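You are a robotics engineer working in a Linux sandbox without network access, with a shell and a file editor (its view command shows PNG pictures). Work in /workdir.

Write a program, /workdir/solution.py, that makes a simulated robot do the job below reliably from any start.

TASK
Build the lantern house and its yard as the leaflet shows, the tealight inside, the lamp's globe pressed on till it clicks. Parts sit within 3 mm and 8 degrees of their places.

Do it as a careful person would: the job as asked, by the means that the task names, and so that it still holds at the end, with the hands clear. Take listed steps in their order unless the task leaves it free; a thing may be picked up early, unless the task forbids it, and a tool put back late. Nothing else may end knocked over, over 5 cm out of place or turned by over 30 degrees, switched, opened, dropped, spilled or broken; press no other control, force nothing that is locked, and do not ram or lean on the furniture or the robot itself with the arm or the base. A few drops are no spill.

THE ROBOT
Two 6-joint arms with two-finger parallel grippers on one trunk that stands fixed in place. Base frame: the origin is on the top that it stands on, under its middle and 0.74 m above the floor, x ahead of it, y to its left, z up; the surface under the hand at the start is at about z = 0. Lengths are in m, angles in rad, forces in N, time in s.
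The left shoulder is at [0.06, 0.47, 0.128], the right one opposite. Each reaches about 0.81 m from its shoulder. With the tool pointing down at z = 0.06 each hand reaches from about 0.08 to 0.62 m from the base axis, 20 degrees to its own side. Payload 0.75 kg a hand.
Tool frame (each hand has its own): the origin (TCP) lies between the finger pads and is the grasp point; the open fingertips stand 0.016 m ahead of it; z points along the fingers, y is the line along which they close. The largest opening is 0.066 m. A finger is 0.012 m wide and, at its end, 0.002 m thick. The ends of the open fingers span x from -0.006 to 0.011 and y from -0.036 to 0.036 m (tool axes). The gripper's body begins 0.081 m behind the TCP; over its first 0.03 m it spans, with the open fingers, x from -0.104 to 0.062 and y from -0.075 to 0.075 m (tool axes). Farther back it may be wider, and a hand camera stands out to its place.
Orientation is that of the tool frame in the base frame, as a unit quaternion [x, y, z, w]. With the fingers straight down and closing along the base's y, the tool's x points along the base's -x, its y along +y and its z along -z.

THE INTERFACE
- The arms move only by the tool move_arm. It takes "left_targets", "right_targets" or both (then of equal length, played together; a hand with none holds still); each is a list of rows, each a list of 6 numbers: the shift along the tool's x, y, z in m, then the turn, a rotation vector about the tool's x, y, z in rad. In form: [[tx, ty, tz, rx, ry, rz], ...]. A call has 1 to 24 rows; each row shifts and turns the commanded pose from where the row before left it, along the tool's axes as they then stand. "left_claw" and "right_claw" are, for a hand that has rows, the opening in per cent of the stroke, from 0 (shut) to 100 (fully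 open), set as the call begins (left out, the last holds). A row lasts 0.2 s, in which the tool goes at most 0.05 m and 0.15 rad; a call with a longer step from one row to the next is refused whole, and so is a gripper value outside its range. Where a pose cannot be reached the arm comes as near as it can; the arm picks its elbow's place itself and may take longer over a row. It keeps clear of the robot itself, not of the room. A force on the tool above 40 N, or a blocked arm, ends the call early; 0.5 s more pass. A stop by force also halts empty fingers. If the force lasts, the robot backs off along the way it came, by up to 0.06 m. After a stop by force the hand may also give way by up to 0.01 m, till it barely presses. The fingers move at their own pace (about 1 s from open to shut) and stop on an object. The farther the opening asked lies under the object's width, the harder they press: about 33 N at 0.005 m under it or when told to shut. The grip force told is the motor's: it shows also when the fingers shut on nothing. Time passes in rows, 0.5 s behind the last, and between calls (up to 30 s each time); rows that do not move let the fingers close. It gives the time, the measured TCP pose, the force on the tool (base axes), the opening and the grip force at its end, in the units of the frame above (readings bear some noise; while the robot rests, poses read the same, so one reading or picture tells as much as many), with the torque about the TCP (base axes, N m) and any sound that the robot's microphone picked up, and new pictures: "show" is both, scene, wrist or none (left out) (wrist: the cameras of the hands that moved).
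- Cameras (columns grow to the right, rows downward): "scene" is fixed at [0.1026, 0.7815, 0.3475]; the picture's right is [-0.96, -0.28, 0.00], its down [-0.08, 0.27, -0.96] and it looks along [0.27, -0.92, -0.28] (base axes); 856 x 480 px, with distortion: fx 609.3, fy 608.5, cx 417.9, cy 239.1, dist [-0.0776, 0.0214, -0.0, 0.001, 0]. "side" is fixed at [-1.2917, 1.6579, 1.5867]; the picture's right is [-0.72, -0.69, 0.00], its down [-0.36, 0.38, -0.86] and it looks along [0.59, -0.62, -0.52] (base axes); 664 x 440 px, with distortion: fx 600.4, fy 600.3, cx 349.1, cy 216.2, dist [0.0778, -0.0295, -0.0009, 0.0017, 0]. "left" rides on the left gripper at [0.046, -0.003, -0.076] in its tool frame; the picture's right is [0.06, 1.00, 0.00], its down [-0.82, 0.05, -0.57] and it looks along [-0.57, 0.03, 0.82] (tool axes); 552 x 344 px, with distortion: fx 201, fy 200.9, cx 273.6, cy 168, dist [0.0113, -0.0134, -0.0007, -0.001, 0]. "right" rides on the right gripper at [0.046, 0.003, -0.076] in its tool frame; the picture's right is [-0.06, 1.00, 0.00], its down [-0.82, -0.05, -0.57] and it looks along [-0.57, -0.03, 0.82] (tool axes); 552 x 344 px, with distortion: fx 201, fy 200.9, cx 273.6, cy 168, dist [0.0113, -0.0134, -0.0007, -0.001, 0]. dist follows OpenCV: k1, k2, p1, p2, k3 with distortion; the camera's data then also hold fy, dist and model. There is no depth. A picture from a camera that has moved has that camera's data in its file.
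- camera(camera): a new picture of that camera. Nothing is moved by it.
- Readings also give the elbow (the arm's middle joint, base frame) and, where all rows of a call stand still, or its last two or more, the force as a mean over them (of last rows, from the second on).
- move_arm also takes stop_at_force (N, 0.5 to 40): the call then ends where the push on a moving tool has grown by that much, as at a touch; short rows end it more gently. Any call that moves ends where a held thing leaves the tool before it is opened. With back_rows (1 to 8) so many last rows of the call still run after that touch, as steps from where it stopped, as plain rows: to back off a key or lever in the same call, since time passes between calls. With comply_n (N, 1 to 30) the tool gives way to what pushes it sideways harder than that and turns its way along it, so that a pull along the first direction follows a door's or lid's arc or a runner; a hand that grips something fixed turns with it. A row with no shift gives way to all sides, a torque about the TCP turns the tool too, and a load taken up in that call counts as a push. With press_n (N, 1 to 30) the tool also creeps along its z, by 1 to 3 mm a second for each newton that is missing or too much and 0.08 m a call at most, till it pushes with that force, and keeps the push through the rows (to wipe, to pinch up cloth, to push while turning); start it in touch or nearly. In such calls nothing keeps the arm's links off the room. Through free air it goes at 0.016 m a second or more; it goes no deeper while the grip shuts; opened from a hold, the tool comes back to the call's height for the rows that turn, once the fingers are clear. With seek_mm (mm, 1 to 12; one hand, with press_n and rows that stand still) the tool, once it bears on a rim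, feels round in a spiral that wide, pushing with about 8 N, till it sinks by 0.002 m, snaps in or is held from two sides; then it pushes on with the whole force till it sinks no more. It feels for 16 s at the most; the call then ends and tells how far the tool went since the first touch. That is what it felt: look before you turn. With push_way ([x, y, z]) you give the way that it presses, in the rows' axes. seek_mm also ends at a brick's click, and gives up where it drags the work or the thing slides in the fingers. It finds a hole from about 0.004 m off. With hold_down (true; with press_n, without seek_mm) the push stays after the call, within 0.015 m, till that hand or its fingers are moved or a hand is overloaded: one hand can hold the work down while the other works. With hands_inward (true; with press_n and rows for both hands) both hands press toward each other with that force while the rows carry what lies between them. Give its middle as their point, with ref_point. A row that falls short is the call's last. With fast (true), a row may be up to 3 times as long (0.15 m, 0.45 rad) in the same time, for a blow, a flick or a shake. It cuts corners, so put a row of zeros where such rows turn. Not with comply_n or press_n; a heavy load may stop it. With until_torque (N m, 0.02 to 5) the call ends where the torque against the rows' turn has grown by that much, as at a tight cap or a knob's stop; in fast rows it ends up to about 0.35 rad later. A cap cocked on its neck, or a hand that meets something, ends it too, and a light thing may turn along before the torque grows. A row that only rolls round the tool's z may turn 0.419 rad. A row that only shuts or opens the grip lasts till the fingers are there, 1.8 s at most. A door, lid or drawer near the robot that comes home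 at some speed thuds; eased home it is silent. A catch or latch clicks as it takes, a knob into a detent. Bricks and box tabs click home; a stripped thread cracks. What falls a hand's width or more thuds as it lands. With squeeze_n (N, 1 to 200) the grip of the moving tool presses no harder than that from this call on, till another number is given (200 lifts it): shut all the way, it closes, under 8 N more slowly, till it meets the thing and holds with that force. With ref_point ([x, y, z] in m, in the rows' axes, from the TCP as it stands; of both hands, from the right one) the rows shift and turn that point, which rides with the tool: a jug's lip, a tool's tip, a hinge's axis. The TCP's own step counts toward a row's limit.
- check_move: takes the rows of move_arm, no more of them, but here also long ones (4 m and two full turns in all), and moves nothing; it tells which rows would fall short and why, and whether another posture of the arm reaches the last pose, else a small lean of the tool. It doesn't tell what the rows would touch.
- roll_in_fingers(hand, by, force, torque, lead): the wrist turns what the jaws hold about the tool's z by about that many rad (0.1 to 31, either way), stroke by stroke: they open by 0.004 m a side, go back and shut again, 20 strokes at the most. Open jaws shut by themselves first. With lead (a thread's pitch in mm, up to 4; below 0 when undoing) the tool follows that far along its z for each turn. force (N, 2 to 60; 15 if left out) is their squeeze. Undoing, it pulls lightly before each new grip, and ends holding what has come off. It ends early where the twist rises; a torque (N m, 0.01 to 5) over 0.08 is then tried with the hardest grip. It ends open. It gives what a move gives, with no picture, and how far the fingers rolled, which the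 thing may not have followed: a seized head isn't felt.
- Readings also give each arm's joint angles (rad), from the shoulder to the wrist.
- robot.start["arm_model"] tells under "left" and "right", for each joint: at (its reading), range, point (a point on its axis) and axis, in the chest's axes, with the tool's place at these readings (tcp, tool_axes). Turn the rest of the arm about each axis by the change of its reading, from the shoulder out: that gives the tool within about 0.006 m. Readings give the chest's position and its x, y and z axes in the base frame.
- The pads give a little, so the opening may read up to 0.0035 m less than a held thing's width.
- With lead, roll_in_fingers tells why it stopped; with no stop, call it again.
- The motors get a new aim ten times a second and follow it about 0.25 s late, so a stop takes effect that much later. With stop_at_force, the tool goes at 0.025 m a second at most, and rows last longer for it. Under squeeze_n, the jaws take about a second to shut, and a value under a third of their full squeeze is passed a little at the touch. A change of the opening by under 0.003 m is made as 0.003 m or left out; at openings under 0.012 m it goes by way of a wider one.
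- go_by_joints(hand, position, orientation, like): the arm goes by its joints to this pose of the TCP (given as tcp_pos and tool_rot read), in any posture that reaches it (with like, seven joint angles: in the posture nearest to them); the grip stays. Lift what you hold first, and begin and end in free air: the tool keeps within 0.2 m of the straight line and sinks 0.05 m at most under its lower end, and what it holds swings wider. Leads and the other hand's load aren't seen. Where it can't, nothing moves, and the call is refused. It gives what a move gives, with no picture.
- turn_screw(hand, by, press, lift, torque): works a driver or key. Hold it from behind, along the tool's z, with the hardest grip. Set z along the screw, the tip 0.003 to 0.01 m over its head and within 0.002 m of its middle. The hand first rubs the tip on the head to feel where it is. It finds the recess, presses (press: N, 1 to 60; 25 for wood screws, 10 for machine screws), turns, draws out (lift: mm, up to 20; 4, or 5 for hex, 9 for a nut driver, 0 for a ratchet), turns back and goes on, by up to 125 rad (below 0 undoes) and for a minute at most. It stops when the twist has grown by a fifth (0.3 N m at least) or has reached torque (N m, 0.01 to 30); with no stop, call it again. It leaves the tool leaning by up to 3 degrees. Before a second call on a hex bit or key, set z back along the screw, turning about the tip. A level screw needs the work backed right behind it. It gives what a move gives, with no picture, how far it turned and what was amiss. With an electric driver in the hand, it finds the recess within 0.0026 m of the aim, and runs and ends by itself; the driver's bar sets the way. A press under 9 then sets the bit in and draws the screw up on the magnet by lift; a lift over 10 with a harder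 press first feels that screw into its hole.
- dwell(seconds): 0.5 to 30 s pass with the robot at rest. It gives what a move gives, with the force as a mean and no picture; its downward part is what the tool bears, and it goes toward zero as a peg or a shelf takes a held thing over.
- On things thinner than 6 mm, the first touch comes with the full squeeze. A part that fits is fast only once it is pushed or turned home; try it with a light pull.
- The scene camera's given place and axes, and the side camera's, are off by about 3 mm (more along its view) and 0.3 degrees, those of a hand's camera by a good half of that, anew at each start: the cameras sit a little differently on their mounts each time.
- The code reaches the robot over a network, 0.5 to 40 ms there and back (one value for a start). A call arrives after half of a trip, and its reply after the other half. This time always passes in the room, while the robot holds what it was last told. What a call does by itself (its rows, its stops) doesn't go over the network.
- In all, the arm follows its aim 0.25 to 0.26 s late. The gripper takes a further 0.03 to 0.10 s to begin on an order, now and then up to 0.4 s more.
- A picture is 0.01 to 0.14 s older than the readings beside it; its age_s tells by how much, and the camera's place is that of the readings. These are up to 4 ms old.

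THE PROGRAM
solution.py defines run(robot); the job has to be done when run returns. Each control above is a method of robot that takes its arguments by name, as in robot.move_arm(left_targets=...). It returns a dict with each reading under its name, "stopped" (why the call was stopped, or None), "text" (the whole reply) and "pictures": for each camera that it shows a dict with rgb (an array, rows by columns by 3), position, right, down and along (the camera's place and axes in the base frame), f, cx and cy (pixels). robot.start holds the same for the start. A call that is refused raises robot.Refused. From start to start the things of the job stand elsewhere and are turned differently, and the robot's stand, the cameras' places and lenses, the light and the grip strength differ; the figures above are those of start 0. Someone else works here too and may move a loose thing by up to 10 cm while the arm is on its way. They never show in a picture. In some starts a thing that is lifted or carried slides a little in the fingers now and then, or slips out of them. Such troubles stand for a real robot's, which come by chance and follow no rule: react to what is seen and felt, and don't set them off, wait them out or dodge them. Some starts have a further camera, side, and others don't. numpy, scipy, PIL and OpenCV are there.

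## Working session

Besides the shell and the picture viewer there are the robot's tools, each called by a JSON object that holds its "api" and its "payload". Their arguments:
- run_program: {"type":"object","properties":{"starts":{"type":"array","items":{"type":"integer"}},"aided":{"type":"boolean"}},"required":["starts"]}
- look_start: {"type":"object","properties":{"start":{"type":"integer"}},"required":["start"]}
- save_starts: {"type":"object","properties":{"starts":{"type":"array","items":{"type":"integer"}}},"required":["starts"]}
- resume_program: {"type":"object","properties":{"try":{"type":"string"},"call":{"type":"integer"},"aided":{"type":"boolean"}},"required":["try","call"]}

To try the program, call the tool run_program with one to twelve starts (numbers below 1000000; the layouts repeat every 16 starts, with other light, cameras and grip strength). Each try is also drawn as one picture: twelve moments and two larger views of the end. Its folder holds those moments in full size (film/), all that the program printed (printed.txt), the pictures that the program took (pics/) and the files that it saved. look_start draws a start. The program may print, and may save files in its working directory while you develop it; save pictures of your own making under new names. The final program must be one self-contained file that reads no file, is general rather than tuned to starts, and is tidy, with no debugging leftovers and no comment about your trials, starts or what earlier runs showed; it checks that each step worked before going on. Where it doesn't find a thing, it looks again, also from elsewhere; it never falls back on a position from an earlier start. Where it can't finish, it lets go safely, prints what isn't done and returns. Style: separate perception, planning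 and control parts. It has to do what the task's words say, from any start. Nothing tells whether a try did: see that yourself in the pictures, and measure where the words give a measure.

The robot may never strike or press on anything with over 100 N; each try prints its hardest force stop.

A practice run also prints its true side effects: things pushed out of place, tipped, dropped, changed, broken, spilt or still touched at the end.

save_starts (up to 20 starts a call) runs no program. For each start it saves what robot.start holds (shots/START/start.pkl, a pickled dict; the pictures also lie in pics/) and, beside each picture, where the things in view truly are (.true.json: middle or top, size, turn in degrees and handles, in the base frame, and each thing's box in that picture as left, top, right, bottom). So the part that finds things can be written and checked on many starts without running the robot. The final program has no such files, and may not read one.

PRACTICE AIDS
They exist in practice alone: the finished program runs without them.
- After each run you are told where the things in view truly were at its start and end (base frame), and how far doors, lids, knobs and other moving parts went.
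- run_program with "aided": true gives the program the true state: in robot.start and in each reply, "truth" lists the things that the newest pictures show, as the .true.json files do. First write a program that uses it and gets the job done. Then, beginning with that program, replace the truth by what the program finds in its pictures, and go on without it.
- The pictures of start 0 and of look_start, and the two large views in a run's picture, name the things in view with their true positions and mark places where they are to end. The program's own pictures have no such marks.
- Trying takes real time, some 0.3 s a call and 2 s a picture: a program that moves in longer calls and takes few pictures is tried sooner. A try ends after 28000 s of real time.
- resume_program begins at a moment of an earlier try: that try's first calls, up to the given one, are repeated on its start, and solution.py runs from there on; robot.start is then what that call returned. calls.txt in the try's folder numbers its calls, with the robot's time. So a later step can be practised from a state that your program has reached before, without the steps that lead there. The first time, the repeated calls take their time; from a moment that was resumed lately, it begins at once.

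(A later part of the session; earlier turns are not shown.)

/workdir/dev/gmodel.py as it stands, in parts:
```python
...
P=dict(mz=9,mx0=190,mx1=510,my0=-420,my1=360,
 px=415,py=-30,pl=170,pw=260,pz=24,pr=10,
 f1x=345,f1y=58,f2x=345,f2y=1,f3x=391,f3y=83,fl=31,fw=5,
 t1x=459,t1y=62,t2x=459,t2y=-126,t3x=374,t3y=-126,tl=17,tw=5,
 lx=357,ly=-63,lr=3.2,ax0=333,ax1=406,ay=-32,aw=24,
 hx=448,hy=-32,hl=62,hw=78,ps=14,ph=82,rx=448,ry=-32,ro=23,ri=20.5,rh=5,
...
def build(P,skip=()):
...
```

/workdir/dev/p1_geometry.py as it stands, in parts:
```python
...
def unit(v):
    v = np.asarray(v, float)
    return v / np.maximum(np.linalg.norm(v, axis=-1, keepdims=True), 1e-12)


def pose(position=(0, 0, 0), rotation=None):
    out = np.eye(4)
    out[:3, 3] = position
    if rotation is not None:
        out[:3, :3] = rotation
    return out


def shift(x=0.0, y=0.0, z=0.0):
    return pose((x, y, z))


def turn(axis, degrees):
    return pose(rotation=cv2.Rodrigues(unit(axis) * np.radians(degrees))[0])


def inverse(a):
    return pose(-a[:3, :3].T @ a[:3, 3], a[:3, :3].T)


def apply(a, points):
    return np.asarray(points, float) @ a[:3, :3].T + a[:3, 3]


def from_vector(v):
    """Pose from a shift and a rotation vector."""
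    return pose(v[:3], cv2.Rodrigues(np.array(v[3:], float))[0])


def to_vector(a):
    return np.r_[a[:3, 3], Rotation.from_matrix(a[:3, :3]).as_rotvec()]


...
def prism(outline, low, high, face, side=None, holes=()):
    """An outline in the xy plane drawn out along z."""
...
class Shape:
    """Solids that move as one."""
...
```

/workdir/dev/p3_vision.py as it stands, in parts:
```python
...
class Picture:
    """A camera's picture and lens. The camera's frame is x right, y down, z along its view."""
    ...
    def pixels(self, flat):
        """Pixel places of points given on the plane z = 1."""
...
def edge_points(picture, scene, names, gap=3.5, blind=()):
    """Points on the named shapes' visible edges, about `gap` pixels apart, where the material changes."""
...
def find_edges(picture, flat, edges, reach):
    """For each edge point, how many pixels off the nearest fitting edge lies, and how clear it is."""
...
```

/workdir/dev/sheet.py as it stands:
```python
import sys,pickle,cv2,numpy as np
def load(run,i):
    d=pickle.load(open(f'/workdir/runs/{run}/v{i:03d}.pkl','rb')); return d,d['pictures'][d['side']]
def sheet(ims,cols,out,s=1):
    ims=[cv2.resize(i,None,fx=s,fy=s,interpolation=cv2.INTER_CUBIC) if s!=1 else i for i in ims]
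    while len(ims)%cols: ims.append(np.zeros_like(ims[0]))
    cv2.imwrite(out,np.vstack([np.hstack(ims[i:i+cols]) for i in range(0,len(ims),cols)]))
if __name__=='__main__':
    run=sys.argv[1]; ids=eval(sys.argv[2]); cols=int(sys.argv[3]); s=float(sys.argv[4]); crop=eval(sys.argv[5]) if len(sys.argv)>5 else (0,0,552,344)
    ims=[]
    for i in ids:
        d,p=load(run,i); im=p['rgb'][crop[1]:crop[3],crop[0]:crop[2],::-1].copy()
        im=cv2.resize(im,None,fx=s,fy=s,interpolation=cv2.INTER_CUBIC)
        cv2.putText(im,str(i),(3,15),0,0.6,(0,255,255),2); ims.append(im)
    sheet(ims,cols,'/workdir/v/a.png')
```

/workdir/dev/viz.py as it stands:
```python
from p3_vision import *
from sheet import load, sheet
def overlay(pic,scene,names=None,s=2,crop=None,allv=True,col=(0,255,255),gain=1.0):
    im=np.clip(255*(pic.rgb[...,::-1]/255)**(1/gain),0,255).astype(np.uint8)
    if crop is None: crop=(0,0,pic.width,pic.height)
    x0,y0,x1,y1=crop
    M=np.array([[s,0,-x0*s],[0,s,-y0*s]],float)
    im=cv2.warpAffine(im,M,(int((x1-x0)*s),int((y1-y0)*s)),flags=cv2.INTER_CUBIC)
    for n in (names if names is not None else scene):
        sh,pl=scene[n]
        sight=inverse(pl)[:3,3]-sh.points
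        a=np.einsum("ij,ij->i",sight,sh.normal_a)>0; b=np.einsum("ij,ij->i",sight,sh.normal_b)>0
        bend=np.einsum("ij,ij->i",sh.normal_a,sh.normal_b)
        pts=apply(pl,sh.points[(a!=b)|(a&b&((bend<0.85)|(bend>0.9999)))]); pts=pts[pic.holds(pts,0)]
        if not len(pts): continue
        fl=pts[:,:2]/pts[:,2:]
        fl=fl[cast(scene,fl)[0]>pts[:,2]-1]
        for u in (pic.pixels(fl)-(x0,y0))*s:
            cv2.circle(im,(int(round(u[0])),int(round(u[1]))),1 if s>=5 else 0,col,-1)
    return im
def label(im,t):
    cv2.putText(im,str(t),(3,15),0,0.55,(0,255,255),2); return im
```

View /workdir/v/a.png

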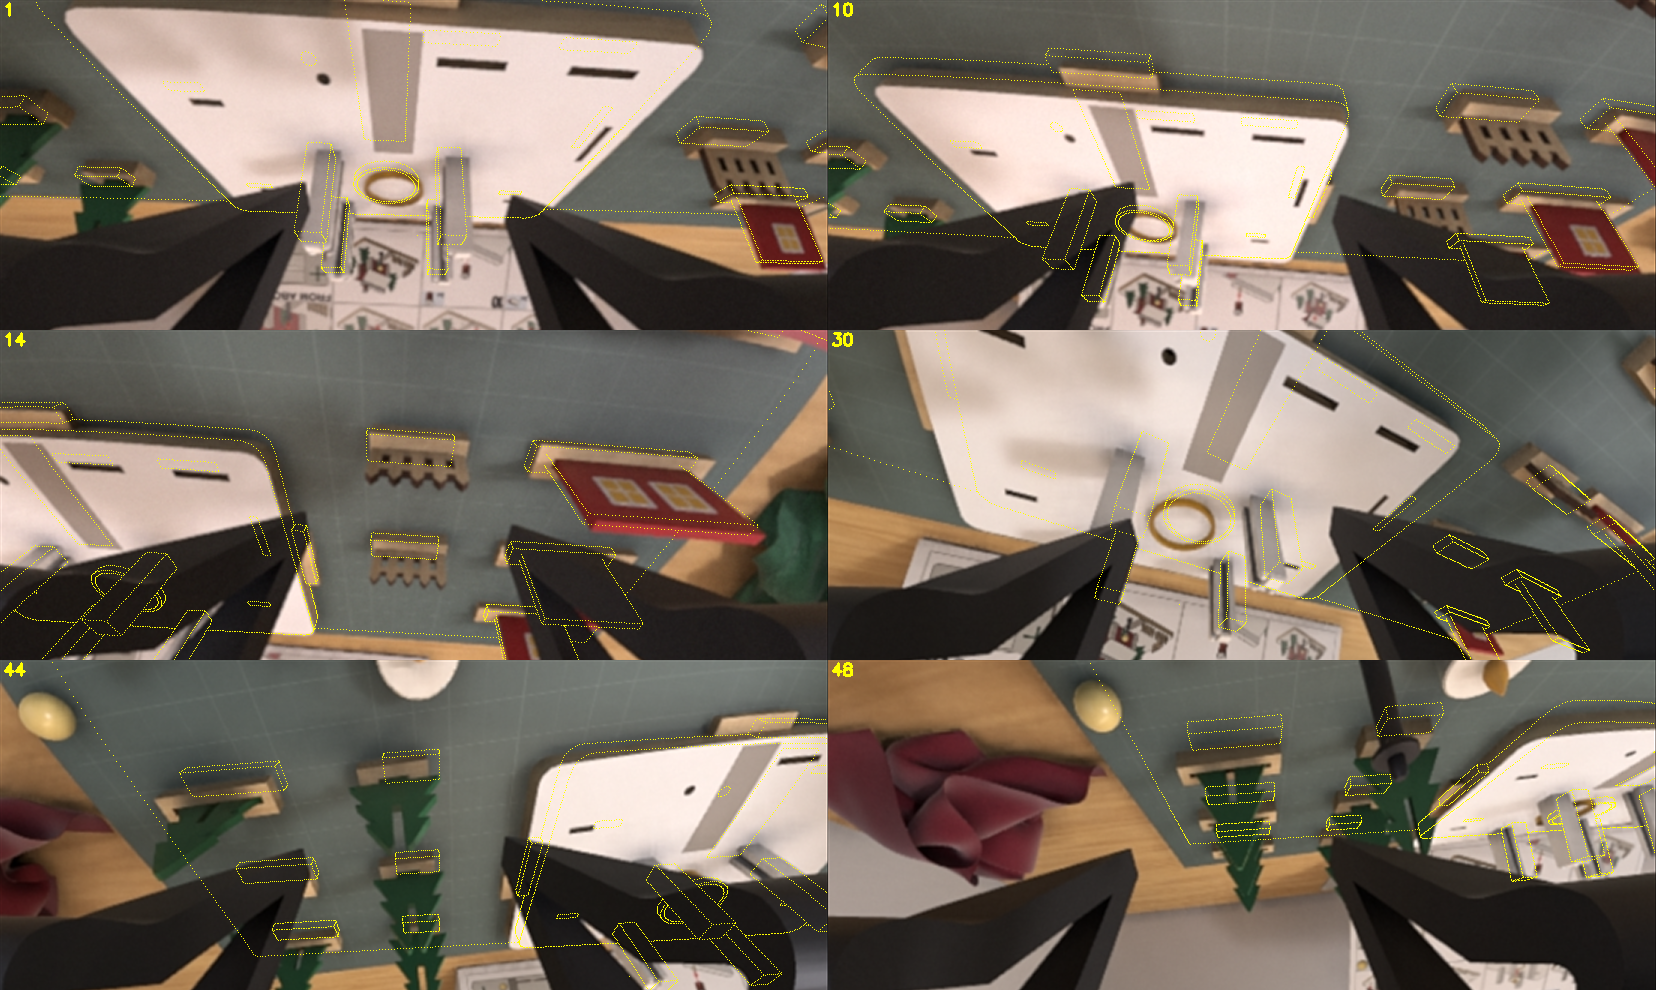

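```bash
cd /workdir/dev; cat >> p3_vision.py <<'EOF'


class Fit:
    """Moves the named shapes as one till their edges lie on those of one or more pictures.

    A view is a picture, a scene and the pose, in that camera's frame, of the frame in which
    the motion is reckoned. `spread` is the covariance of that motion before looking.
    """

    def __init__(self, views, names, spread, blind=("hand",), gap=3.5):
        self.views, self.names, self.blind, self.gap = views, names, blind, gap
        self.prior = np.linalg.inv(spread)
        self.spread = spread
        self.motion = np.eye(4)
        self.match, self.count = 0.0, 0

    def scene(self, view, motion=None):
        _, scene, frame = view
        change = frame @ (self.motion if motion is None else motion) @ inverse(frame)
        return {name: (shape, change @ place if name in self.names else place)
                for name, (shape, place) in scene.items()}

    def _edges(self, gap):
        """Per view: the picture, the frame, the edge points and where they lie in that frame, unmoved."""
        out = []
        for view in self.views:
            picture, scene, frame = view
            edges = edge_points(picture, self.scene(view), [n for n in self.names if n in scene], gap, self.blind)
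            places = np.array([inverse(frame) @ place for _, place in scene.values()])[edges["owner"]]
            if len(places):
                points = np.einsum("nij,nj->ni", places[:, :3, :3], edges["local"]) + places[:, :3, 3]
                out.append((picture, frame, edges, points))
        return out

    def _scores(self, seen, motions, blur):
        """How well each of many motions fits, at a given sharpness."""
        turns = Rotation.from_rotvec(motions[:, 3:]).as_matrix()
        total, count = np.zeros(len(motions)), 1e-6
        for picture, frame, edges, points in seen:
            rotations = (frame[:3, :3] @ turns).astype(np.float32)
            moved = points.astype(np.float32) @ rotations.transpose(0, 2, 1)
            moved += apply(frame, motions[:, :3])[:, None].astype(np.float32)
            flat = np.clip(moved[..., :2] / np.maximum(moved[..., 2:], 1), -picture.extent, picture.extent)
            at = picture.pixels(flat).astype(np.float32)
            soft = cv2.GaussianBlur(picture.rgb, (0, 0), blur)
            across = (edges["across"] * (1 + blur)).astype(np.float32)
            ahead, behind = (cv2.remap(soft, at + k * across, None, cv2.INTER_NEAREST,
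                                       borderMode=cv2.BORDER_REPLICATE) for k in (1, -1))
            change = ahead - behind
            size = np.linalg.norm(edges["contrast"], axis=1)
            strength = np.einsum("hnk,nk->hn", change, (edges["contrast"] / size[:, None]).astype(np.float32))
            whole = np.sqrt(np.einsum("hnk,hnk->hn", change, change))
            strength = np.where(edges["vague"], 0.5 * whole, 2 * strength - whole)
            total += np.clip(strength / size, -0.1, 0.5).sum(1)
            count += len(points)
        return total / count

    def search(self, tries=1200, blurs=(4.0, 2.5, 1.5, 1.0)):
        """Coarse to fine, tries many motions out of the prior and keeps the best."""
        seen = self._edges(2 * self.gap)
        if not seen:
            return self
        rng = np.random.default_rng(0)
        root = np.linalg.cholesky(self.spread)
        sway = sum(self._slopes(p, f, e, x)[1].T @ self._slopes(p, f, e, x)[1] for p, f, e, x in seen)
        sway /= sum(len(x) for *_, x in seen)
        motions = np.r_[[to_vector(self.motion)], rng.normal(size=(tries, 6)) @ root.T]
        for blur in blurs:
            jitter = np.linalg.cholesky(np.linalg.inv(2 * self.prior + 4 * sway / blur ** 2))
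            for _ in range(2):
                cost = 0.002 * np.einsum("hi,ij,hj->h", motions, self.prior, motions)
                best = motions[np.argsort(cost - self._scores(seen, motions, blur))[:12]]
                motions = np.r_[best, np.repeat(best, 25, 0) + rng.normal(size=(300, 6)) @ jitter.T]
        self.motion = from_vector(motions[0])
        return self

    def _slopes(self, picture, frame, edges, points):
        """Where the points show, and how many pixels they go across their edges for a small motion."""
        place = frame @ self.motion
        seen = apply(place, points)
        flat = seen[:, :2] / seen[:, 2:]
        across = edges["across"]
        pull = np.c_[across, -np.einsum("ij,ij->i", across, flat)] * picture.f / seen[:, 2:] @ place[:3, :3]
        return flat, np.c_[pull, np.cross(points, pull)]

    def refine(self, reaches=(5.0, 3.0, 2.0)):
        """Robust least squares on the nearest edges."""
        for reach in reaches:
            slopes, offs, weights = [np.zeros((0, 6))], [[]], [[]]
            for picture, frame, edges, points in self._edges(self.gap):
                flat, slope = self._slopes(picture, frame, edges, points)
                off, clear = find_edges(picture, flat, edges, reach)
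                slopes.append(slope)
                offs.append(off)
                weights.append(clear * np.where(edges["lone"], 1, 0.5) * np.where(edges["vague"], 0.4, 1))
            slope, off, weight = map(np.concatenate, (slopes, offs, weights))
            so_far, step = to_vector(self.motion), np.zeros(6)
            for width in np.geomspace(reach, 0.25 * reach, 6):
                trust = weight / (1 + ((off - slope @ step) / width) ** 2) ** 2
                information = slope.T @ (slope * trust[:, None]) / EDGE_NOISE ** 2
                pull = slope.T @ (trust * off) / EDGE_NOISE ** 2
                step = np.linalg.solve(information + self.prior, pull - self.prior @ so_far)
            self.motion = self.motion @ from_vector(step)
        self.spread = np.linalg.inv(information + self.prior)
        self.count = int(np.sum((weight > 0) & (np.abs(off - slope @ step) < 0.9)))
        self.match = self.count / max(len(off), 1)
        return self


EDGE_NOISE = 0.7
EOF
cat > ba.py <<'EOF'
from viz import *
import gmodel, pickle, os, time, json, sys
def crude_hand(pic):
    polys=[[(-20,178),(205,119),(211,138),(135,350),(-20,350)],[(338,124),(570,180),(570,350),(410,350),(333,146)]]
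    return Shape([prism(pic.flat(p)*40,40,40.1,'hand') for p in polys],1e3)
def sp(mm,deg): return np.diag([mm**2]*3+[np.radians(deg)**2]*3)
class View:
    def __init__(s,key,data,W=None,extra=None):
        s.key=key; s.pic=Picture(data); s.W=inverse(s.pic.told) if W is None else W; s.extra=extra or {}; s.match=0
    def scene(s,S):
        sc={n:(sh,s.W) for n,sh in S.items()}; sc.update(s.extra); return sc
    def locate(s,S,names,spread,search=True):
        fr=shift(0,0,100) if s.pic.width<600 else np.eye(4)
        f=Fit([(s.pic,s.scene(S),fr)],names,spread)
        if search: f.search()
        f.refine(); s.W=fr@f.motion@inverse(fr)@s.W; s.match=f.match; s.count=f.count
def bundle(views,P,build,names,free,priors={},reach=3,its=3,sig0=3.0,movecam=True,verbose=True):
    for it in range(its):
        S=build(P); D=[]
        for k in free:
            Q=dict(P); Q[k]+=0.01; S2=build(Q)
            D.append({n:(S2[n].edges[:,:2]-S[n].edges[:,:2])/0.01 for n in names})
        H=np.zeros((len(free),)*2); g=np.zeros(len(free)); keep=[]; res=[]
        for v in views:
            sc=v.scene(S); order=list(sc); e=edge_points(v.pic,sc,names,3.0,('hand',))
            pts=apply(v.W,e['local']); flat=pts[:,:2]/pts[:,2:]
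            off,cl=find_edges(v.pic,flat,e,reach)
            w=cl*np.where(e['lone'],1,0.5)*np.where(e['vague'],0.4,1)/(1+(off/(0.4*reach))**2)**2/0.5**2
            pull=np.c_[e['across'],-(e['across']*flat).sum(1)]*v.pic.f/pts[:,2:]
            Jc=np.c_[pull,np.cross(pts,pull)]; pw=pull@v.W[:3,:3]; Jp=np.zeros((len(pts),len(free)))
            for n in names:
                m=e['owner']==order.index(n); ei=S[n].edge_of[e['index'][m]]; t=S[n].share[e['index'][m]][:,None]
                for j in range(len(free)):
                    d=D[j][n][ei]; Jp[m,j]=((d[:,0]*(1-t)+d[:,1]*t)*pw[m]).sum(1)
            A=Jc.T@(Jc*w[:,None])+np.linalg.inv(sp(10,3) if movecam else sp(1e-3,1e-4)); B=Jc.T@(Jp*w[:,None]); a=Jc.T@(w*off); Ai=np.linalg.inv(A)
            H+=Jp.T@(Jp*w[:,None])-B.T@Ai@B; g+=Jp.T@(w*off)-B.T@Ai@a; keep.append((Ai,B,a)); res.append(off[cl>0.5])
            v.match=np.mean((cl>0)&(np.abs(off)<0.9)) if len(off) else 0; v.last=(e,off,cl,flat)
        for j,k in enumerate(free):
            if k in priors: H[j,j]+=1/priors[k][1]**2; g[j]+=(priors[k][0]-P[k])/priors[k][1]**2
            else: H[j,j]+=1/sig0**2
        d=np.linalg.solve(H,g); sd=np.sqrt(np.diag(np.linalg.inv(H)))
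        for k,x in zip(free,d): P[k]=float(P[k]+x)
        for v,(Ai,B,a) in zip(views,keep): v.W=from_vector(Ai@(a-B@d))@v.W
        r=np.concatenate(res)
        if verbose: print('it',it,'n',len(r),'mad',np.median(np.abs(r)).round(3),'maxstep',np.abs(d).max().round(2))
    if verbose: print(' '.join(f'{k}={P[k]:.2f}'+(f'(~{s:.1f})' if s>0.15 else '') for k,s in zip(free,sd)))
    return P
EOF
cat > t2.py <<'EOF'
from ba import *
from gmodel import P,build
P.update(my0=-400,my1=345,hl_t=36,hl_f=48,hl_q=60)
S=build(P); names=['plate','holders','walls','cleats','mat']
views=[]
t=time.time()
for i in list(range(0,22))+list(range(26,53)):
    d,p=load('004_start0',i); v=View(('004_start0',i),p); v.extra={'hand':(crude_hand(v.pic),np.eye(4))}
    v.locate(S,names,sp(7,3)); views.append(v)
print(time.time()-t,[(v.key[1],round(v.match,2)) for v in views])
pri=dict(wx=(264,.1),wy=(286,.1),gx=(68,.1),qy=(-354,.3),qx=(334,.3),ty=(-249,.3),tx=(334,.3),fx=(264,.3),fy=(176,.3),mz=(9,.3),wz=(9.3,.2),wh=(64,.3),ww=(73,.3),sw=(57,.3),lpx=(254,.3),lpy=(-294,.3))
free=[k for k in P if k not in('hx','hy','hl','hw','ps','ph')]
for reach in (6,4):
    good=[v for v in views if v.match>0.25]
    bundle(good,P,build,names,free,pri,reach=reach,its=3)
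    S=build(P)
    for v in views: v.locate(S,names,sp(4,1.5))
    print([(v.key[1],round(v.match,2)) for v in views])
json.dump(P,open('P.json','w')); pickle.dump({v.key:v.W for v in views},open('W.pkl','wb'))
sheet([label(overlay(v.pic,v.scene(S),list(S),s=1.5,crop=(0,0,552,220)),v.key[1]) for v in views if v.key[1] in (1,10,14,17,30,44,48,52)],2,'/workdir/v/a.png')
EOF
time python3 t2.py
```

```text
19.579488515853882 [(0, 0.48), (1, 0.56), (2, 0.53), (3, 0.5), (4, 0.61), (5, 0.59), (6, 0.52), (7, 0.58), (8, 0.42), (9, 0.56), (10, 0.51), (11, 0.59), (12, 0.45), (13, 0.43), (14, 0.43), (15, 0.53), (16, 0.46), (17, 0.45), (18, 0.48), (19, 0.44), (20, 0.45), (21, 0.47), (26, 0.53), (27, 0.61), (28, 0.45), (29, 0.57), (30, 0.62), (31, 0.59), (32, 0.66), (33, 0.71), (34, 0.72), (35, 0.46), (36, 0.53), (37, 0.67), (38, 0.55), (39, 0.6), (40, 0.61), (41, 0.59), (42, 0.46), (43, 0.39), (44, 0.45), (45, 0.51), (46, 0.36), (47, 0.31), (48, 0.45), (49, 0.4), (50, 0.36), (51, 0.31), (52, 0.42)]
it 0 n 25116 mad 0.643 maxstep 4.43
it 1 n 26032 mad 0.443 maxstep 2.85
it 2 n 26736 mad 0.396 maxstep 1.96
mz=11.02(~0.2) mx0=198.78 mx1=518.89 my0=-403.50(~0.3) my1=348.42(~0.2) px=418.39 py=-32.11 pl=170.41 pw=260.04 pz=23.49(~0.2) pr=10.80 f1x=348.47 f1y=59.37 f2x=348.46 f2y=1.35 f3x=394.46 f3y=83.56 fl=29.98 fw=4.00 t1x=463.51 t1y=62.59 t2x=463.27 t2y=-127.16(~0.2) t3x=378.32 t3y=-127.20(~0.2) tl=16.00 tw=3.96 lx=360.38 ly=-64.49 lr=2.85 ax0=336.43 ax1=410.51 ay=-32.59 aw=23.98 rx=450.52 ry=-32.77 ro=21.97 ri=19.35 rh=4.28 wz=8.41(~0.2) wh=62.00(~0.2) ww=72.73 sw=56.62 wt=4.69 wx=263.56 wy=285.96 gx=68.52 fx=265.23 fy=175.82 tx=335.28 ty=-249.53(~0.2) qx=335.23 qy=-353.75(~0.2) lpx=254.05 lpy=-293.10(~0.2) hz=15.05(~0.2) hwid=15.55 hl_w=93.00 hl_s=73.88(~0.2) hl_f=50.34 hl_t=35.06(~0.2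) hl_q=64.43 hl_l=23.34 cl=47.78 cw=8.55 cz=15.00(~0.2) cg=1.01
[(0, 0.69), (1, 0.69), (2, 0.79), (3, 0.77), (4, 0.77), (5, 0.78), (6, 0.71), (7, 0.74), (8, 0.79), (9, 0.73), (10, 0.61), (11, 0.79), (12, 0.47), (13, 0.61), (14, 0.59), (15, 0.6), (16, 0.62), (17, 0.54), (18, 0.57), (19, 0.6), (20, 0.57), (21, 0.57), (26, 0.63), (27, 0.73), (28, 0.61), (29, 0.59), (30, 0.69), (31, 0.69), (32, 0.64), (33, 0.76), (34, 0.75), (35, 0.57), (36, 0.67), (37, 0.7), (38, 0.71), (39, 0.67), (40, 0.64), (41, 0.72), (42, 0.55), (43, 0.53), (44, 0.61), (45, 0.53), (46, 0.56), (47, 0.39), (48, 0.42), (49, 0.42), (50, 0.44), (51, 0.43), (52, 0.54)]
it 0 n 26397 mad 0.296 maxstep 3.47
it 1 n 26820 mad 0.291 maxstep 3.2
it 2 n 26967 mad 0.288 maxstep 3.1
mz=11.78(~0.2) mx0=202.03 mx1=519.89 my0=-402.98(~0.3) my1=348.63(~0.2) px=420.64 py=-33.64 pl=170.50 pw=260.68 pz=22.01(~0.2) pr=10.77 f1x=350.72 f1y=58.35 f2x=350.71 f2y=0.17 f3x=396.86 f3y=82.37 fl=30.01 fw=4.01 t1x=465.92 t1y=61.55 t2x=465.61 t2y=-128.97(~0.2) t3x=380.62 t3y=-128.84 tl=16.11 tw=3.97 lx=362.70 ly=-65.86 lr=2.89 ax0=338.63 ax1=412.89 ay=-33.85 aw=24.04 rx=452.93 ry=-34.07 ro=22.02 ri=19.20 rh=4.30 wz=8.08(~0.2) wh=61.25(~0.2) ww=73.12 sw=56.79 wt=4.77 wx=263.36 wy=286.00 gx=68.54 fx=265.34 fy=175.37 tx=335.40 ty=-249.90(~0.2) qx=335.68 qy=-353.46(~0.2) lpx=255.27 lpy=-292.94(~0.2) hz=14.20(~0.2) hwid=16.77 hl_w=93.93 hl_s=83.66(~0.3) hl_f=51.94 hl_t=34.96(~0.2) hl_q=66.26 hl_l=23.70 cl=48.94 cw=9.03 cz=13.18(~0.2) cg=0.88
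[(0, 0.72), (1, 0.68), (2, 0.79), (3, 0.8), (4, 0.88), (5, 0.82), (6, 0.7), (7, 0.68), (8, 0.77), (9, 0.66), (10, 0.7), (11, 0.85), (12, 0.65), (13, 0.72), (14, 0.69), (15, 0.66), (16, 0.61), (17, 0.59), (18, 0.62), (19, 0.66), (20, 0.7), (21, 0.67), (26, 0.66), (27, 0.76), (28, 0.64), (29, 0.7), (30, 0.71), (31, 0.73), (32, 0.65), (33, 0.87), (34, 0.74), (35, 0.67), (36, 0.74), (37, 0.74), (38, 0.8), (39, 0.66), (40, 0.64), (41, 0.83), (42, 0.65), (43, 0.61), (44, 0.65), (45, 0.55), (46, 0.58), (47, 0.47), (48, 0.45), (49, 0.47), (50, 0.55), (51, 0.57), (52, 0.62)]
real	1m16.081s
user	1m26.022s
sys	0m7.137s
```

View /workdir/v/a.png

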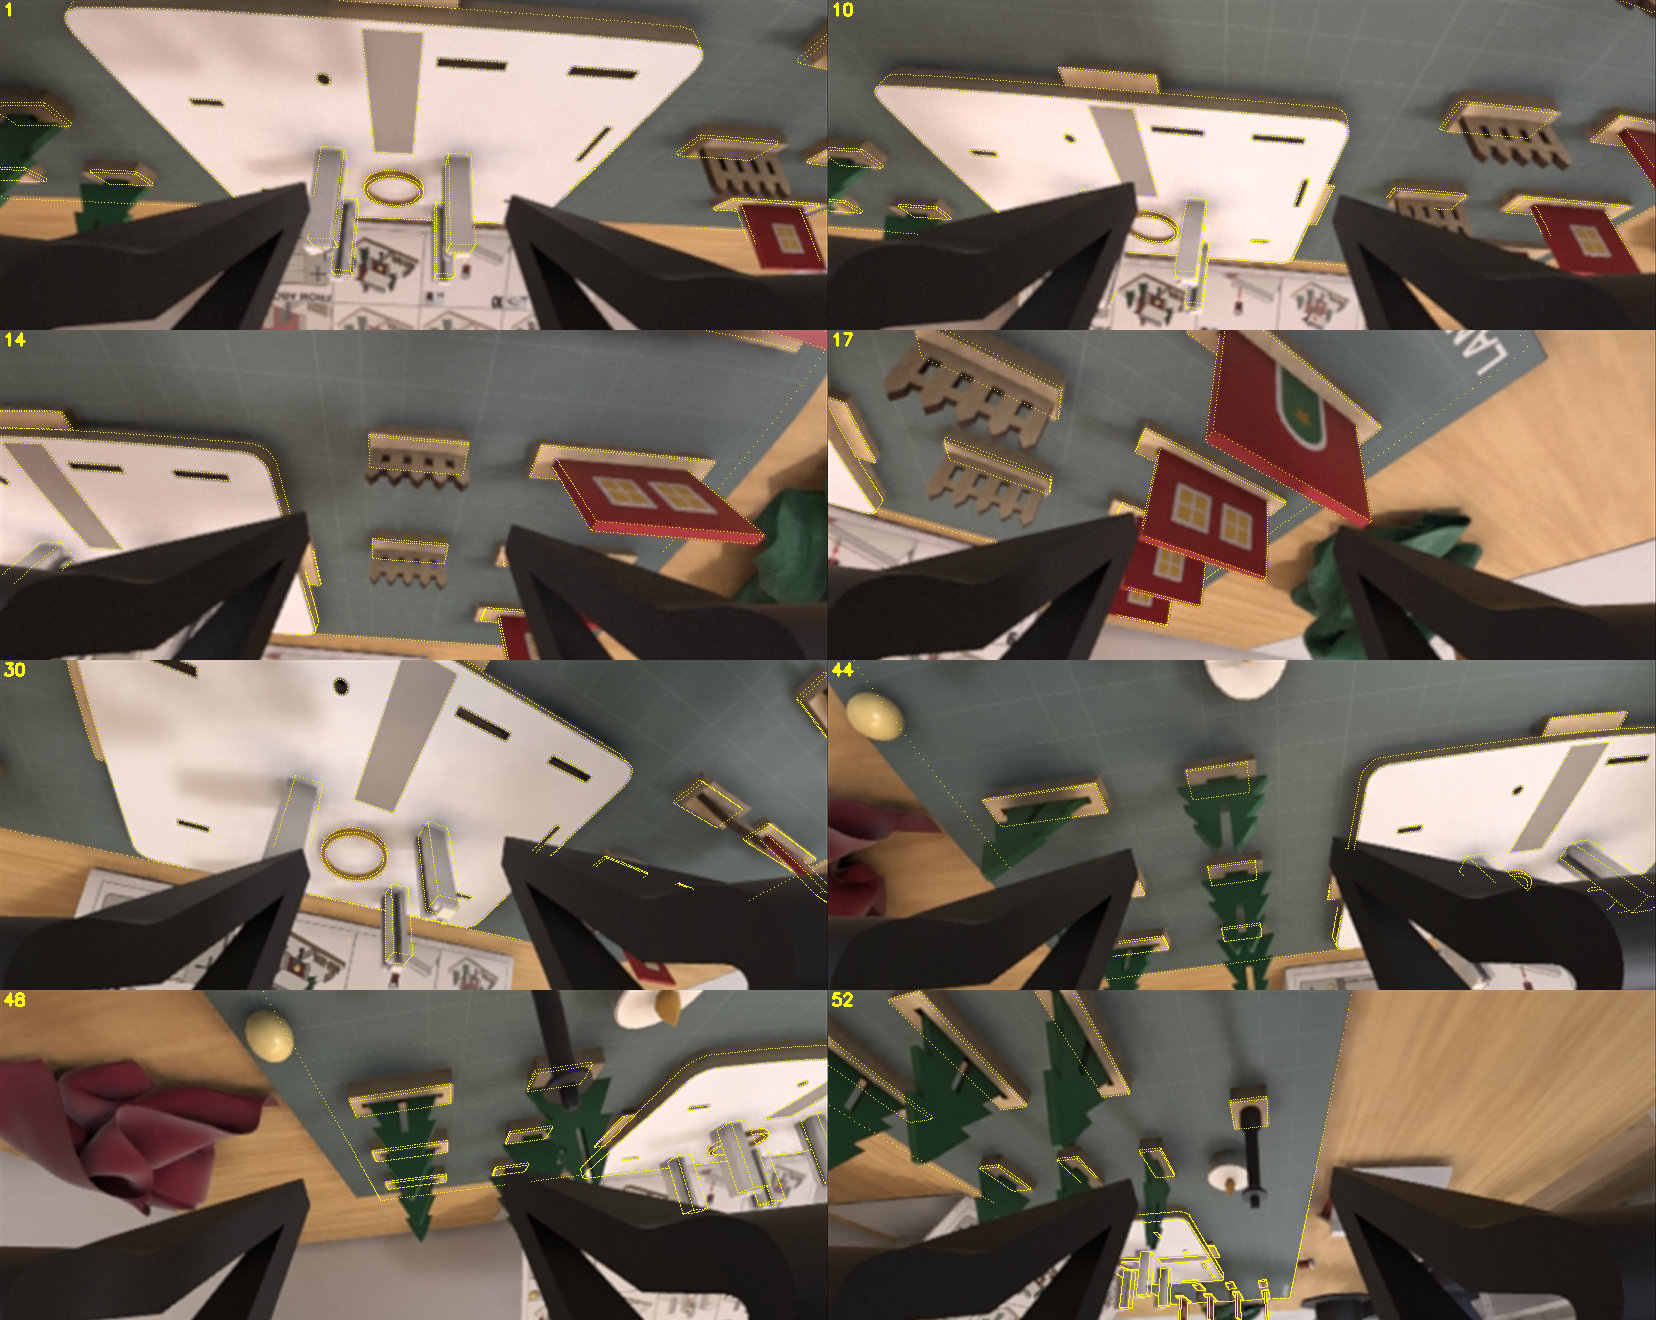

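```bash
cd /workdir/dev; cat > t3.py <<'EOF'
from ba import *
W=pickle.load(open('W.pkl','rb'))
np.set_printoptions(precision=1,suppress=True,linewidth=200)
for (run,i),w in W.items():
    d,p=load(run,i); s=d['side']; pic=Picture(p)
    T=pose(np.array(d[s+'_tcp_pos'])*1000,Rotation.from_quat(d[s+'_tool_rot']).as_matrix())
    M=inverse(T)@pic.told
    Tt=inverse(w)@inverse(M); e=to_vector(inverse(T)@Tt)
    print(i,s[0],'tool',e[:3],np.degrees(e[3:]),'base',Tt[:3,3]-T[:3,3],np.degrees(T[:3,:3]@e[3:]),np.degrees(np.delete(d[s+'_joint angles'],2)).round(0), M[:3,3] if i in(0,1,26,27) else '')
EOF
python3 t3.py
```

```text
0 l tool [ 5.5 -4.4  2. ] [ 0.7 -1.6 -0.9] base [-4.5 -4.4 -3.7] [-0.9 -1.6  0.6] [ 63.  44.  43. -17.  84.  63.] [ 46.3  -2.9 -75.9]
1 l tool [ 6.4 -5.3  0. ] [ 1.1 -1.  -0.7] base [-5.3 -5.2 -3.8] [-1.3 -1.  -0. ] [ 71.  37.  64. -35.  72.  79.] [ 46.5  -2.5 -75.9]
2 l tool [ 2.5 -5.4  2.4] [-0.  -1.7 -0.7] base [-4.  -3.9 -3.2] [-1.  -1.4  0.7] [ 59.  34.  63. -10.  67.  32.] 
3 l tool [ 3.9 -7.7  1. ] [ 0.2 -1.6 -0.3] base [-6.1 -5.2 -3.1] [-1.1 -1.2  0.1] [ 64.  22.  89. -27.  45.  49.] 
4 l tool [-0.1 -2.8  3.3] [-0.6 -1.3 -0.9] base [-1.8 -2.5 -3.1] [-1.  -0.8  1. ] [54. 31. 67.  2. 62. -7.] 
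5 l tool [ 0.7 -3.1  2.2] [-0.6 -1.3 -0.5] base [-2.4 -2.1 -2.2] [-1.1 -0.8  0.8] [ 52.  18.  95.   8.  35. -14.] 
6 l tool [-1.8  0.3  5. ] [-0.7 -0.2 -1. ] base [ 0.3 -3.4 -4. ] [-0.2 -0.3  1.2] [ 48.  36.  57.  14.  72. -44.] 
7 l tool [1.4 1.  4. ] [-0.9 -0.1 -1.3] base [ 0.9 -1.1 -4.1] [-0.1  0.   1.6] [ 41.  26.  82.  32.  54. -63.] 
8 l tool [-0.2 -3.9  4.8] [-0.6 -1.5 -1.2] base [-2.6 -2.9 -4.8] [-0.7 -1.5  1.2] [56. 35. 59.  0. 86. 11.] 
9 l tool [ 1.7 -5.8  3. ] [-0.6 -1.9 -0.3] base [-4.3 -3.8 -3.5] [-1.  -1.6  0.5] [ 59.  13. 100.  -9.  45.  19.] 
10 l tool [ 6.2 -3.6  2.7] [ 1.4 -1.2 -0.6] base [-4.4 -3.6 -5.1] [-1.5 -1.2 -0.1] [ 69.  22.  83. -25.  67.  78.] 
11 l tool [ 0.2 -0.7  3.9] [-1.2 -0.4 -0.8] base [-0.7 -1.5 -3.6] [-0.4 -0.7  1.3] [ 47.  15.  95.  21.  53. -54.] 
12 l tool [-0.   0.9  3. ] [-1.  -0.4 -0.7] base [ 0.9 -0.5 -3. ] [-0.4 -0.9  0.9] [ 43.   8. 105.   9.  61. -51.] 
13 l tool [-0.4 -1.5  4.2] [-0.2 -1.5 -0.7] base [-0.3 -1.8 -4.1] [-1.  -1.1  0.7] [ 47.   6. 108.  -0.  58.   3.] 
14 l tool [ 4.  -4.   3.6] [ 0.5 -1.8 -0.6] base [-3.3 -4.1 -4.2] [-0.6 -1.8  0.5] [ 52.   6. 105.  -9.  62.  55.] 
15 l tool [ 8.1 -5.5  0.3] [ 1.3 -0.5 -0.7] base [-6.  -5.5 -5.5] [-1.4 -0.5 -0.4] [ 75.  -1. 124. -49.  56. 103.] 
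16 l tool [ 9.1 -2.2  3.5] [ 1.7 -1.  -1. ] base [-4.2 -5.  -7.6] [-1.2 -1.9  0.1] [ 68.  11. 103. -32.  72. 109.] 
17 l tool [ 7.7 -2.5  1.3] [ 1.3 -0.6 -0.7] base [-4.  -5.1 -5. ] [-1.  -1.3  0. ] [ 63.  -7. 127. -33.  66. 108.] 
18 l tool [ 8.  -5.1 -0.2] [ 1.3 -0.5 -0.7] base [-6.2 -5.2 -5. ] [-1.4 -0.5 -0.3] [ 71. -22. 145. -49.  53. 101.] 
19 l tool [ 3.3 -2.7  3.7] [ 0.3 -2.  -0.6] base [-2.6 -2.8 -4.2] [-0.5 -2.   0.6] [ 42. -12. 126.  -7.  57.  45.] 
20 l tool [ 0.7 -2.1  4.6] [-1.5 -1.8 -0.7] base [-1.4 -1.5 -4.7] [-0.4 -2.2  0.9] [ 36. -12. 127.   2.  55. -10.] 
21 l tool [0.2 0.3 4. ] [-1.6 -0.3 -0.9] base [ 0.4 -0.6 -3.9] [-0.3 -1.4  1.1] [ 32. -10. 125.  10.  60. -63.] 
26 r tool [2.7 3.8 0.5] [-2.9  1.6  2.2] base [-2.6  3.8 -0.8] [ 3.1  1.5 -1.9] [54. 47. 33. -4. 97. 53.] [ 46.7   3.  -75.9]
27 r tool [6.4 3.8 0.4] [-2.3  1.4  2.8] base [-6.   3.8 -2.5] [ 3.1  1.3 -1.9] [ 61.  35.  61. -18.  77.  64.] [ 46.6   3.4 -75.9]
28 r tool [8.8 2.  0.1] [-1.6  2.1  2.9] base [-7.2  1.9 -5.1] [ 2.9  2.  -1.6] [ 71.  28.  77. -36.  68.  82.] 
29 r tool [ 1.   5.4 -0. ] [-3.3  0.3  2.3] base [-3.6  4.2 -0.1] [ 2.9  2.  -2. ] [53. 43. 40. -2. 92. 23.] 
30 r tool [ 3.7  6.2 -0.9] [-2.3 -0.4  3.4] base [-6.4  3.4 -0.4] [ 3.   1.2 -2.5] [ 57.  26.  75. -10.  63.  30.] 
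31 r tool [ 5.9  5.4 -2. ] [-1.7 -0.1  3.9] base [-7.9  1.6 -1.8] [ 3.1  1.6 -2.3] [ 63.  13.  99. -28.  42.  49.] 
32 r tool [-0.6  6.1 -0.4] [-2.5 -1.6  2.3] base [-5.   3.5  0.4] [ 2.8  1.5 -2. ] [52. 43. 41.  0. 91. -8.] 
33 r tool [ 0.1  5.  -1.9] [-1.8 -1.9  3.5] base [-4.6  1.9  1.8] [ 3.   1.5 -2.7] [ 50.  25.  78.   4.  60. -11.] 
34 r tool [ 0.2  2.2 -3.5] [-0.5 -2.1  4.1] base [-2.9 -0.7  2.8] [ 3.1  1.3 -3.2] [ 48.  10. 103.  12.  34. -20.] 
35 r tool [-2.6  4.9 -0.6] [-1.4 -2.6  2.2] base [-4.9  2.5  0.8] [ 2.6  1.6 -2.1] [ 50.  45.  38.   3.  94. -39.] 
36 r tool [-1.6  2.7 -2.4] [-0.8 -2.8  3.3] base [-2.7  0.8  2.9] [ 2.8  1.8 -2.9] [ 45.  30.  69.  15.  69. -49.] 
37 r tool [-0.3 -1.2 -4.8] [ 0.5 -2.6  3.9] base [ 1.2 -2.4  4.1] [ 2.5  1.8 -3.6] [ 36.  19.  90.  34.  55. -69.] 
38 r tool [0.6 7.6 0.9] [-2.8 -1.1  2.6] base [-5.8  4.9 -0.9] [ 2.8  1.2 -2.6] [52. 28. 68. -0. 84.  7.] 
39 r tool [ 3.   7.1 -0.5] [-1.3 -1.7  3.7] base [-7.1  2.9 -0.8] [ 3.1  0.7 -2.9] [ 55.   5. 107.  -6.  45.  14.] 
40 r tool [8.4 3.2 0.4] [-1.8  1.7  3.1] base [-7.4  3.2 -4. ] [ 3.   1.7 -2.1] [ 67.  15.  92. -26.  65.  77.] 
41 r tool [-1.4  2.4 -3. ] [ 0.4 -2.6  3.7] base [-2.4 -0.   3.3] [ 2.7  1.2 -3.5] [ 40.   9. 101.  23.  56. -60.] 
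42 r tool [-3.   4.8 -0.3] [ 0.2 -2.9  3.3] base [-4.8  2.9  0.8] [ 2.8  0.4 -3.3] [ 34.  -1. 112.   9.  65. -60.] 
43 r tool [-0.8  6.   1.3] [-2.2 -1.9  3.5] base [-3.6  4.9 -1.1] [ 3.3  0.5 -3.1] [ 38.  -4. 115.   1.  60.  -8.] 
44 r tool [5.1 5.7 2.9] [-2.9 -0.   3. ] base [-4.4  5.7 -3.8] [ 3.4 -0.  -2.5] [ 43.  -4. 114.  -8.  62.  46.] 
45 r tool [14.5  1.4 -0.1] [-0.5  2.4  3.5] base [-10.3   1.4 -10.1] [ 2.8  2.4 -2.2] [ 76. -16. 138. -54.  59. 106.] 
46 r tool [11.4 -0.4  5.2] [-1.   2.2  3.3] base [ -6.4   3.3 -10.2] [ 3.3  0.7 -2.4] [ 62.  -2. 116. -32.  70. 105.] 
47 r tool [10.5  0.1  3.4] [-1.4  2.6  3.4] base [-6.4  3.8 -8.2] [ 3.9  0.8 -2.2] [ 50. -16. 132. -33.  64.  95.] 
48 r tool [14.8  3.9 -4.6] [-0.6  2.4  3.8] base [-13.6   4.   -7.3] [ 3.2  2.4 -2.3] [ 66. -39. 154. -51.  56.  92.] 
49 r tool [1.8 3.8 3.4] [-3.5 -0.1  3. ] base [-1.1  3.8 -3.7] [ 3.9 -0.1 -2.3] [ 27. -16. 126.  -5.  60.  29.] 
50 r tool [-0.5  2.8  3.8] [-1.8 -3.2  3.2] base [-1.2  2.8 -3.6] [ 3.9 -0.6 -2.8] [ 20. -16. 126.   5.  60. -27.] 
51 r tool [-1.7  0.4 -0.6] [ 0.4 -2.8  3.2] base [-0.4  1.5  0.9] [ 2.8  0.2 -3.2] [ 16. -11. 122.  11.  67. -78.] 
52 r tool [ 2.2 -2.6 -0. ] [ 2.  -2.6  3. ] base [ 2.6 -1.9 -1.1] [ 2.6 -0.2 -3.6] [   0.  -27.  140.   32.   70. -102.] 
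```

```bash
cd /workdir/dev; cat > chain.py <<'EOF'
from p1_geometry import *
JOINTS=[0,1,3,4,5,6]
class Chain:
    def __init__(self, start, side):
        model = start["arm_model"][side]
        chest = pose(np.array(start["chest position"]) * 1000, np.array(start["chest axes"]).T)
        self.chest=chest
        self.at = np.array(model["at"])[JOINTS]
        self.range = np.array(model["range"])[JOINTS]
        self.points = apply(chest, np.array(model["point"])[JOINTS] * 1000)
        self.axes = unit(np.array(model["axis"])[JOINTS] @ chest[:3, :3].T)
        self.tool = chest @ pose(np.array(model["tcp"]) * 1000, Rotation.from_matrix(np.array(model["tool_axes"]).T).as_matrix())
    def forward(self, q):
        carry, points, axes = np.eye(4), [], []
        for point, axis, angle in zip(self.points, self.axes, q - self.at):
            points.append(apply(carry, point)); axes.append(carry[:3, :3] @ axis)
            r = cv2.Rodrigues(axis * angle)[0]
            carry = carry @ pose(point - r @ point, r)
        return carry @ self.tool, np.array(points), np.array(axes)
    def jac(self,q):
        T,p,a=self.forward(q)
        return T, np.r_[np.cross(a,T[:3,3]-p).T,a.T]
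    def ik(self,goal,q):
        q=np.array(q,float)
        for _ in range(40):
            T,J=self.jac(q); e=np.r_[goal[:3,3]-T[:3,3],Rotation.from_matrix(goal[:3,:3]@T[:3,:3].T).as_rotvec()]
            w=np.array([1,1,1,200,200,200.]); A=J*w[:,None]
            d=np.linalg.solve(A.T@A+1*np.eye(6),A.T@(e*w)); d/=max(1,np.abs(d).max()/0.3); q+=d
            if np.abs(e*w).max()<1e-3: return q
        return None
    def gravity(self,q):
        T,p,a=self.forward(q)
        masses=[(1,0.8,p[1]*0.3+p[2]*0.7),(2,0.7,p[2]*0.45+p[4]*0.55),(4,0.35,p[4]*0.4+p[5]*0.6),(5,0.7,apply(T,(-10,0,-100)))]
        return np.array([sum(np.cross(c-p[j],[0,0,-9.81*m])@a[j] for k,m,c in masses if k>=j)/1000 for j in range(6)])
def read_pose(d,s): return pose(np.array(d[s+'_tcp_pos'])*1000,Rotation.from_quat(d[s+'_tool_rot']).as_matrix())
def read_q(d,s): return np.array(d[s+'_joint angles'])[JOINTS]
EOF
cat > t4.py <<'EOF'
from ba import *; from chain import *
from scipy.optimize import least_squares
W=pickle.load(open('W.pkl','rb')); st=pickle.load(open('../shots/0/start.pkl','rb'))
np.set_printoptions(precision=2,suppress=True,linewidth=200)
for side in ('left','right'):
    C=Chain(st,side); D=[]; prev=None
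    for (run,i),w in W.items():
        d,p=load(run,i)
        if d['side']!=side: continue
        q=read_q(d,side); pic=Picture(p); T=read_pose(d,side)
        sg=np.zeros(6) if prev is None else np.sign(q-prev); prev=q
        if i<47: D.append((q,T,inverse(T)@pic.told,inverse(w),C.gravity(q),sg))
    print(side,'fk err',np.std([C.forward(q)[0][:3,3]-T[:3,3] for q,T,*_ in D],0),np.mean([C.forward(q)[0][:3,3]-T[:3,3] for q,T,*_ in D],0))
    def res(x,use):
        out=[]
        for q,T,M,cam,g,sg in D:
            dq=np.radians(x[:6]+use[0]*x[6:12]*g+use[1]*x[12:18]*sg)
            Tt=from_vector(np.r_[x[24:27],np.radians(x[27:30])]*use[2])@C.forward(q+dq)[0]@inverse(C.forward(q)[0])@T@M@from_vector(np.r_[x[18:21],np.radians(x[21:24])])
            e=to_vector(inverse(Tt)@cam); out+=[e[:3],np.degrees(e[3:])*3]
        return np.concatenate(out+[x*0.1,x[21:24]*3])
    for use in ((0,0,0),(1,0,0),(1,1,0),(1,1,1)):
        r=least_squares(res,np.zeros(30),args=(use,)); e=r.fun[:6*len(D)].reshape(-1,6)
        print(use,'rms',e.std(0)/[1,1,1,3,3,3],'off',r.x[:6],'grav',r.x[6:12],'\n    lash',r.x[12:18],'mount',r.x[18:24],'base',r.x[24:])
print(D[0][4])
EOF
python3 t4.py
```

```text
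left fk err [0.29 0.28 0.29] [ 0.31  0.09 -0.15]
(0, 0, 0) rms [1.19 1.16 0.8  0.23 0.25 0.25] off [ 0.75 -0.01  0.57 -0.76 -1.62  1.87] grav [-0.  0. -0.  0.  0. -0.] 
    lash [-0. -0.  0.  0. -0. -0.] mount [ 0.93 -3.56 -0.59 -0.45  0.16  0.12] base [0. 0. 0. 0. 0. 0.]
(1, 0, 0) rms [1.22 1.01 0.77 0.24 0.24 0.26] off [ 0.74 -0.01  2.02 -0.79 -1.63  1.88] grav [ 0.    0.01 -0.36  0.23  0.63  0.53] 
    lash [ 0. -0.  0. -0. -0.  0.] mount [ 0.84 -3.48 -0.59 -0.54  0.14  0.1 ] base [0. 0. 0. 0. 0. 0.]
(1, 1, 0) rms [1.15 0.95 0.72 0.23 0.24 0.28] off [ 0.73  0.05  2.35 -0.81 -1.66  1.88] grav [-0.    0.   -0.44  0.28  0.75  0.9 ] 
    lash [-0.01 -0.   -0.09 -0.04 -0.04 -0.08] mount [ 0.73 -3.31 -0.76 -0.58  0.12  0.09] base [0. 0. 0. 0. 0. 0.]
(1, 1, 1) rms [0.92 0.67 0.58 0.2  0.2  0.27] off [ 0.5  -0.41  1.   -0.5  -1.34  1.4 ] grav [ 0.   -0.   -0.15 -0.    0.28  0.47] 
    lash [ 0.04  0.02 -0.06  0.01 -0.03 -0.06] mount [ 1.35 -2.02 -1.29 -0.34 -0.13 -0.09] base [-0.23 -1.28 -7.74  0.47 -0.22  0.22]
right fk err [0.27 0.33 0.42] [ 0.23 -0.05 -0.14]
(0, 0, 0) rms [1.49 1.06 1.15 0.31 0.21 0.26] off [-0.46 -0.63  1.22  2.47 -1.91  1.82] grav [-0. -0.  0. -0.  0. -0.] 
    lash [-0.  0.  0. -0.  0.  0.] mount [ 1.83 -1.72 -2.08 -0.25  0.16  0.11] base [0. 0. 0. 0. 0. 0.]
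(1, 0, 0) rms [1.47 1.09 1.1  0.32 0.2  0.25] off [-0.46 -0.64  0.82  2.44 -1.85  1.82] grav [-0.   -0.    0.1   0.5   0.05  0.03] 
    lash [ 0.  0. -0. -0. -0. -0.] mount [ 1.9  -1.54 -1.76 -0.36  0.19  0.13] base [0. 0. 0. 0. 0. 0.]
(1, 1, 0) rms [1.3  1.01 0.84 0.3  0.22 0.25] off [-0.47 -0.53 -0.26  2.44 -1.84  1.81] grav [-0.   -0.02  0.39  0.84  0.18  0.13] 
    lash [ 0.11  0.01 -0.14  0.11 -0.07  0.04] mount [ 2.15 -1.27 -1.29 -0.45  0.22  0.15] base [0. 0. 0. 0. 0. 0.]
(1, 1, 1) rms [0.87 0.79 0.55 0.28 0.18 0.2 ] off [-0.47 -0.37  0.03  2.62 -1.12  1.5 ] grav [ 0.   -0.    0.07 -0.23 -0.28  0.45] 
    lash [ 0.1  -0.02 -0.13  0.09 -0.07 -0.05] mount [ 2.23  3.87 -4.65  0.16  0.26  0.18] base [  0.06   0.33 -10.56   0.19  -0.41  -0.31]
[ 0.   10.15  4.25  0.12  0.08 -0.  ]
```

```bash
cd /workdir/dev; cat >> viz.py <<'EOF'
def rectify(pic,W,frame,ur,vr,s=8,gain=1.0,grid=10):
    """frame: pose whose x is u (right), z is v (up)"""
    us=np.arange(ur[0],ur[1],1/s); vs=np.arange(vr[1],vr[0],-1/s)
    U,V=np.meshgrid(us,vs); pts=apply(W@frame,np.stack([U,0*U,V],-1))
    at=pic.pixels(pts[...,:2]/pts[...,2:]).astype(np.float32)
    im=cv2.remap(pic.rgb,at,None,cv2.INTER_CUBIC); im=np.clip(255*(np.clip(im,0,255)/255)**(1/gain),0,255).astype(np.uint8)[...,::-1].copy()
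    if grid:
        for u in np.arange(np.ceil(ur[0]/grid)*grid,ur[1],grid):
            c=int((u-ur[0])*s); im[::6,c]=(255,255,0); cv2.putText(im,'%d'%u,(c+2,im.shape[0]-4),0,0.4,(0,255,255))
        for v in np.arange(np.floor(vr[1]/grid)*grid,vr[0],-grid):
            r=int((vr[1]-v)*s); im[r,::6]=(255,255,0); cv2.putText(im,'%d'%v,(0,r-2),0,0.4,(0,255,255))
    return im
EOF
cat > t5.py <<'EOF'
from ba import *
W=pickle.load(open('W.pkl','rb'))
def R(i,x,y,ur=(-32,32),vr=(5,100),s=6.4,gain=1.8):
    d,p=load('004_start0',i); return label(rectify(Picture(p),W['004_start0',i],shift(x,y,0)@turn(Z,-90),ur,vr,s,gain),i)
ims=[R(45,332.5,-249),R(42,400.5,-249),R(48,332.5,-354),R(43,332.5,-354),R(18,262,176),R(17,262,176),R(17,329.5,286),R(18,261.5,286)]
sheet(ims,4,'/workdir/v/a.png')
EOF
python3 t5.py
```

```text
(no output)
```

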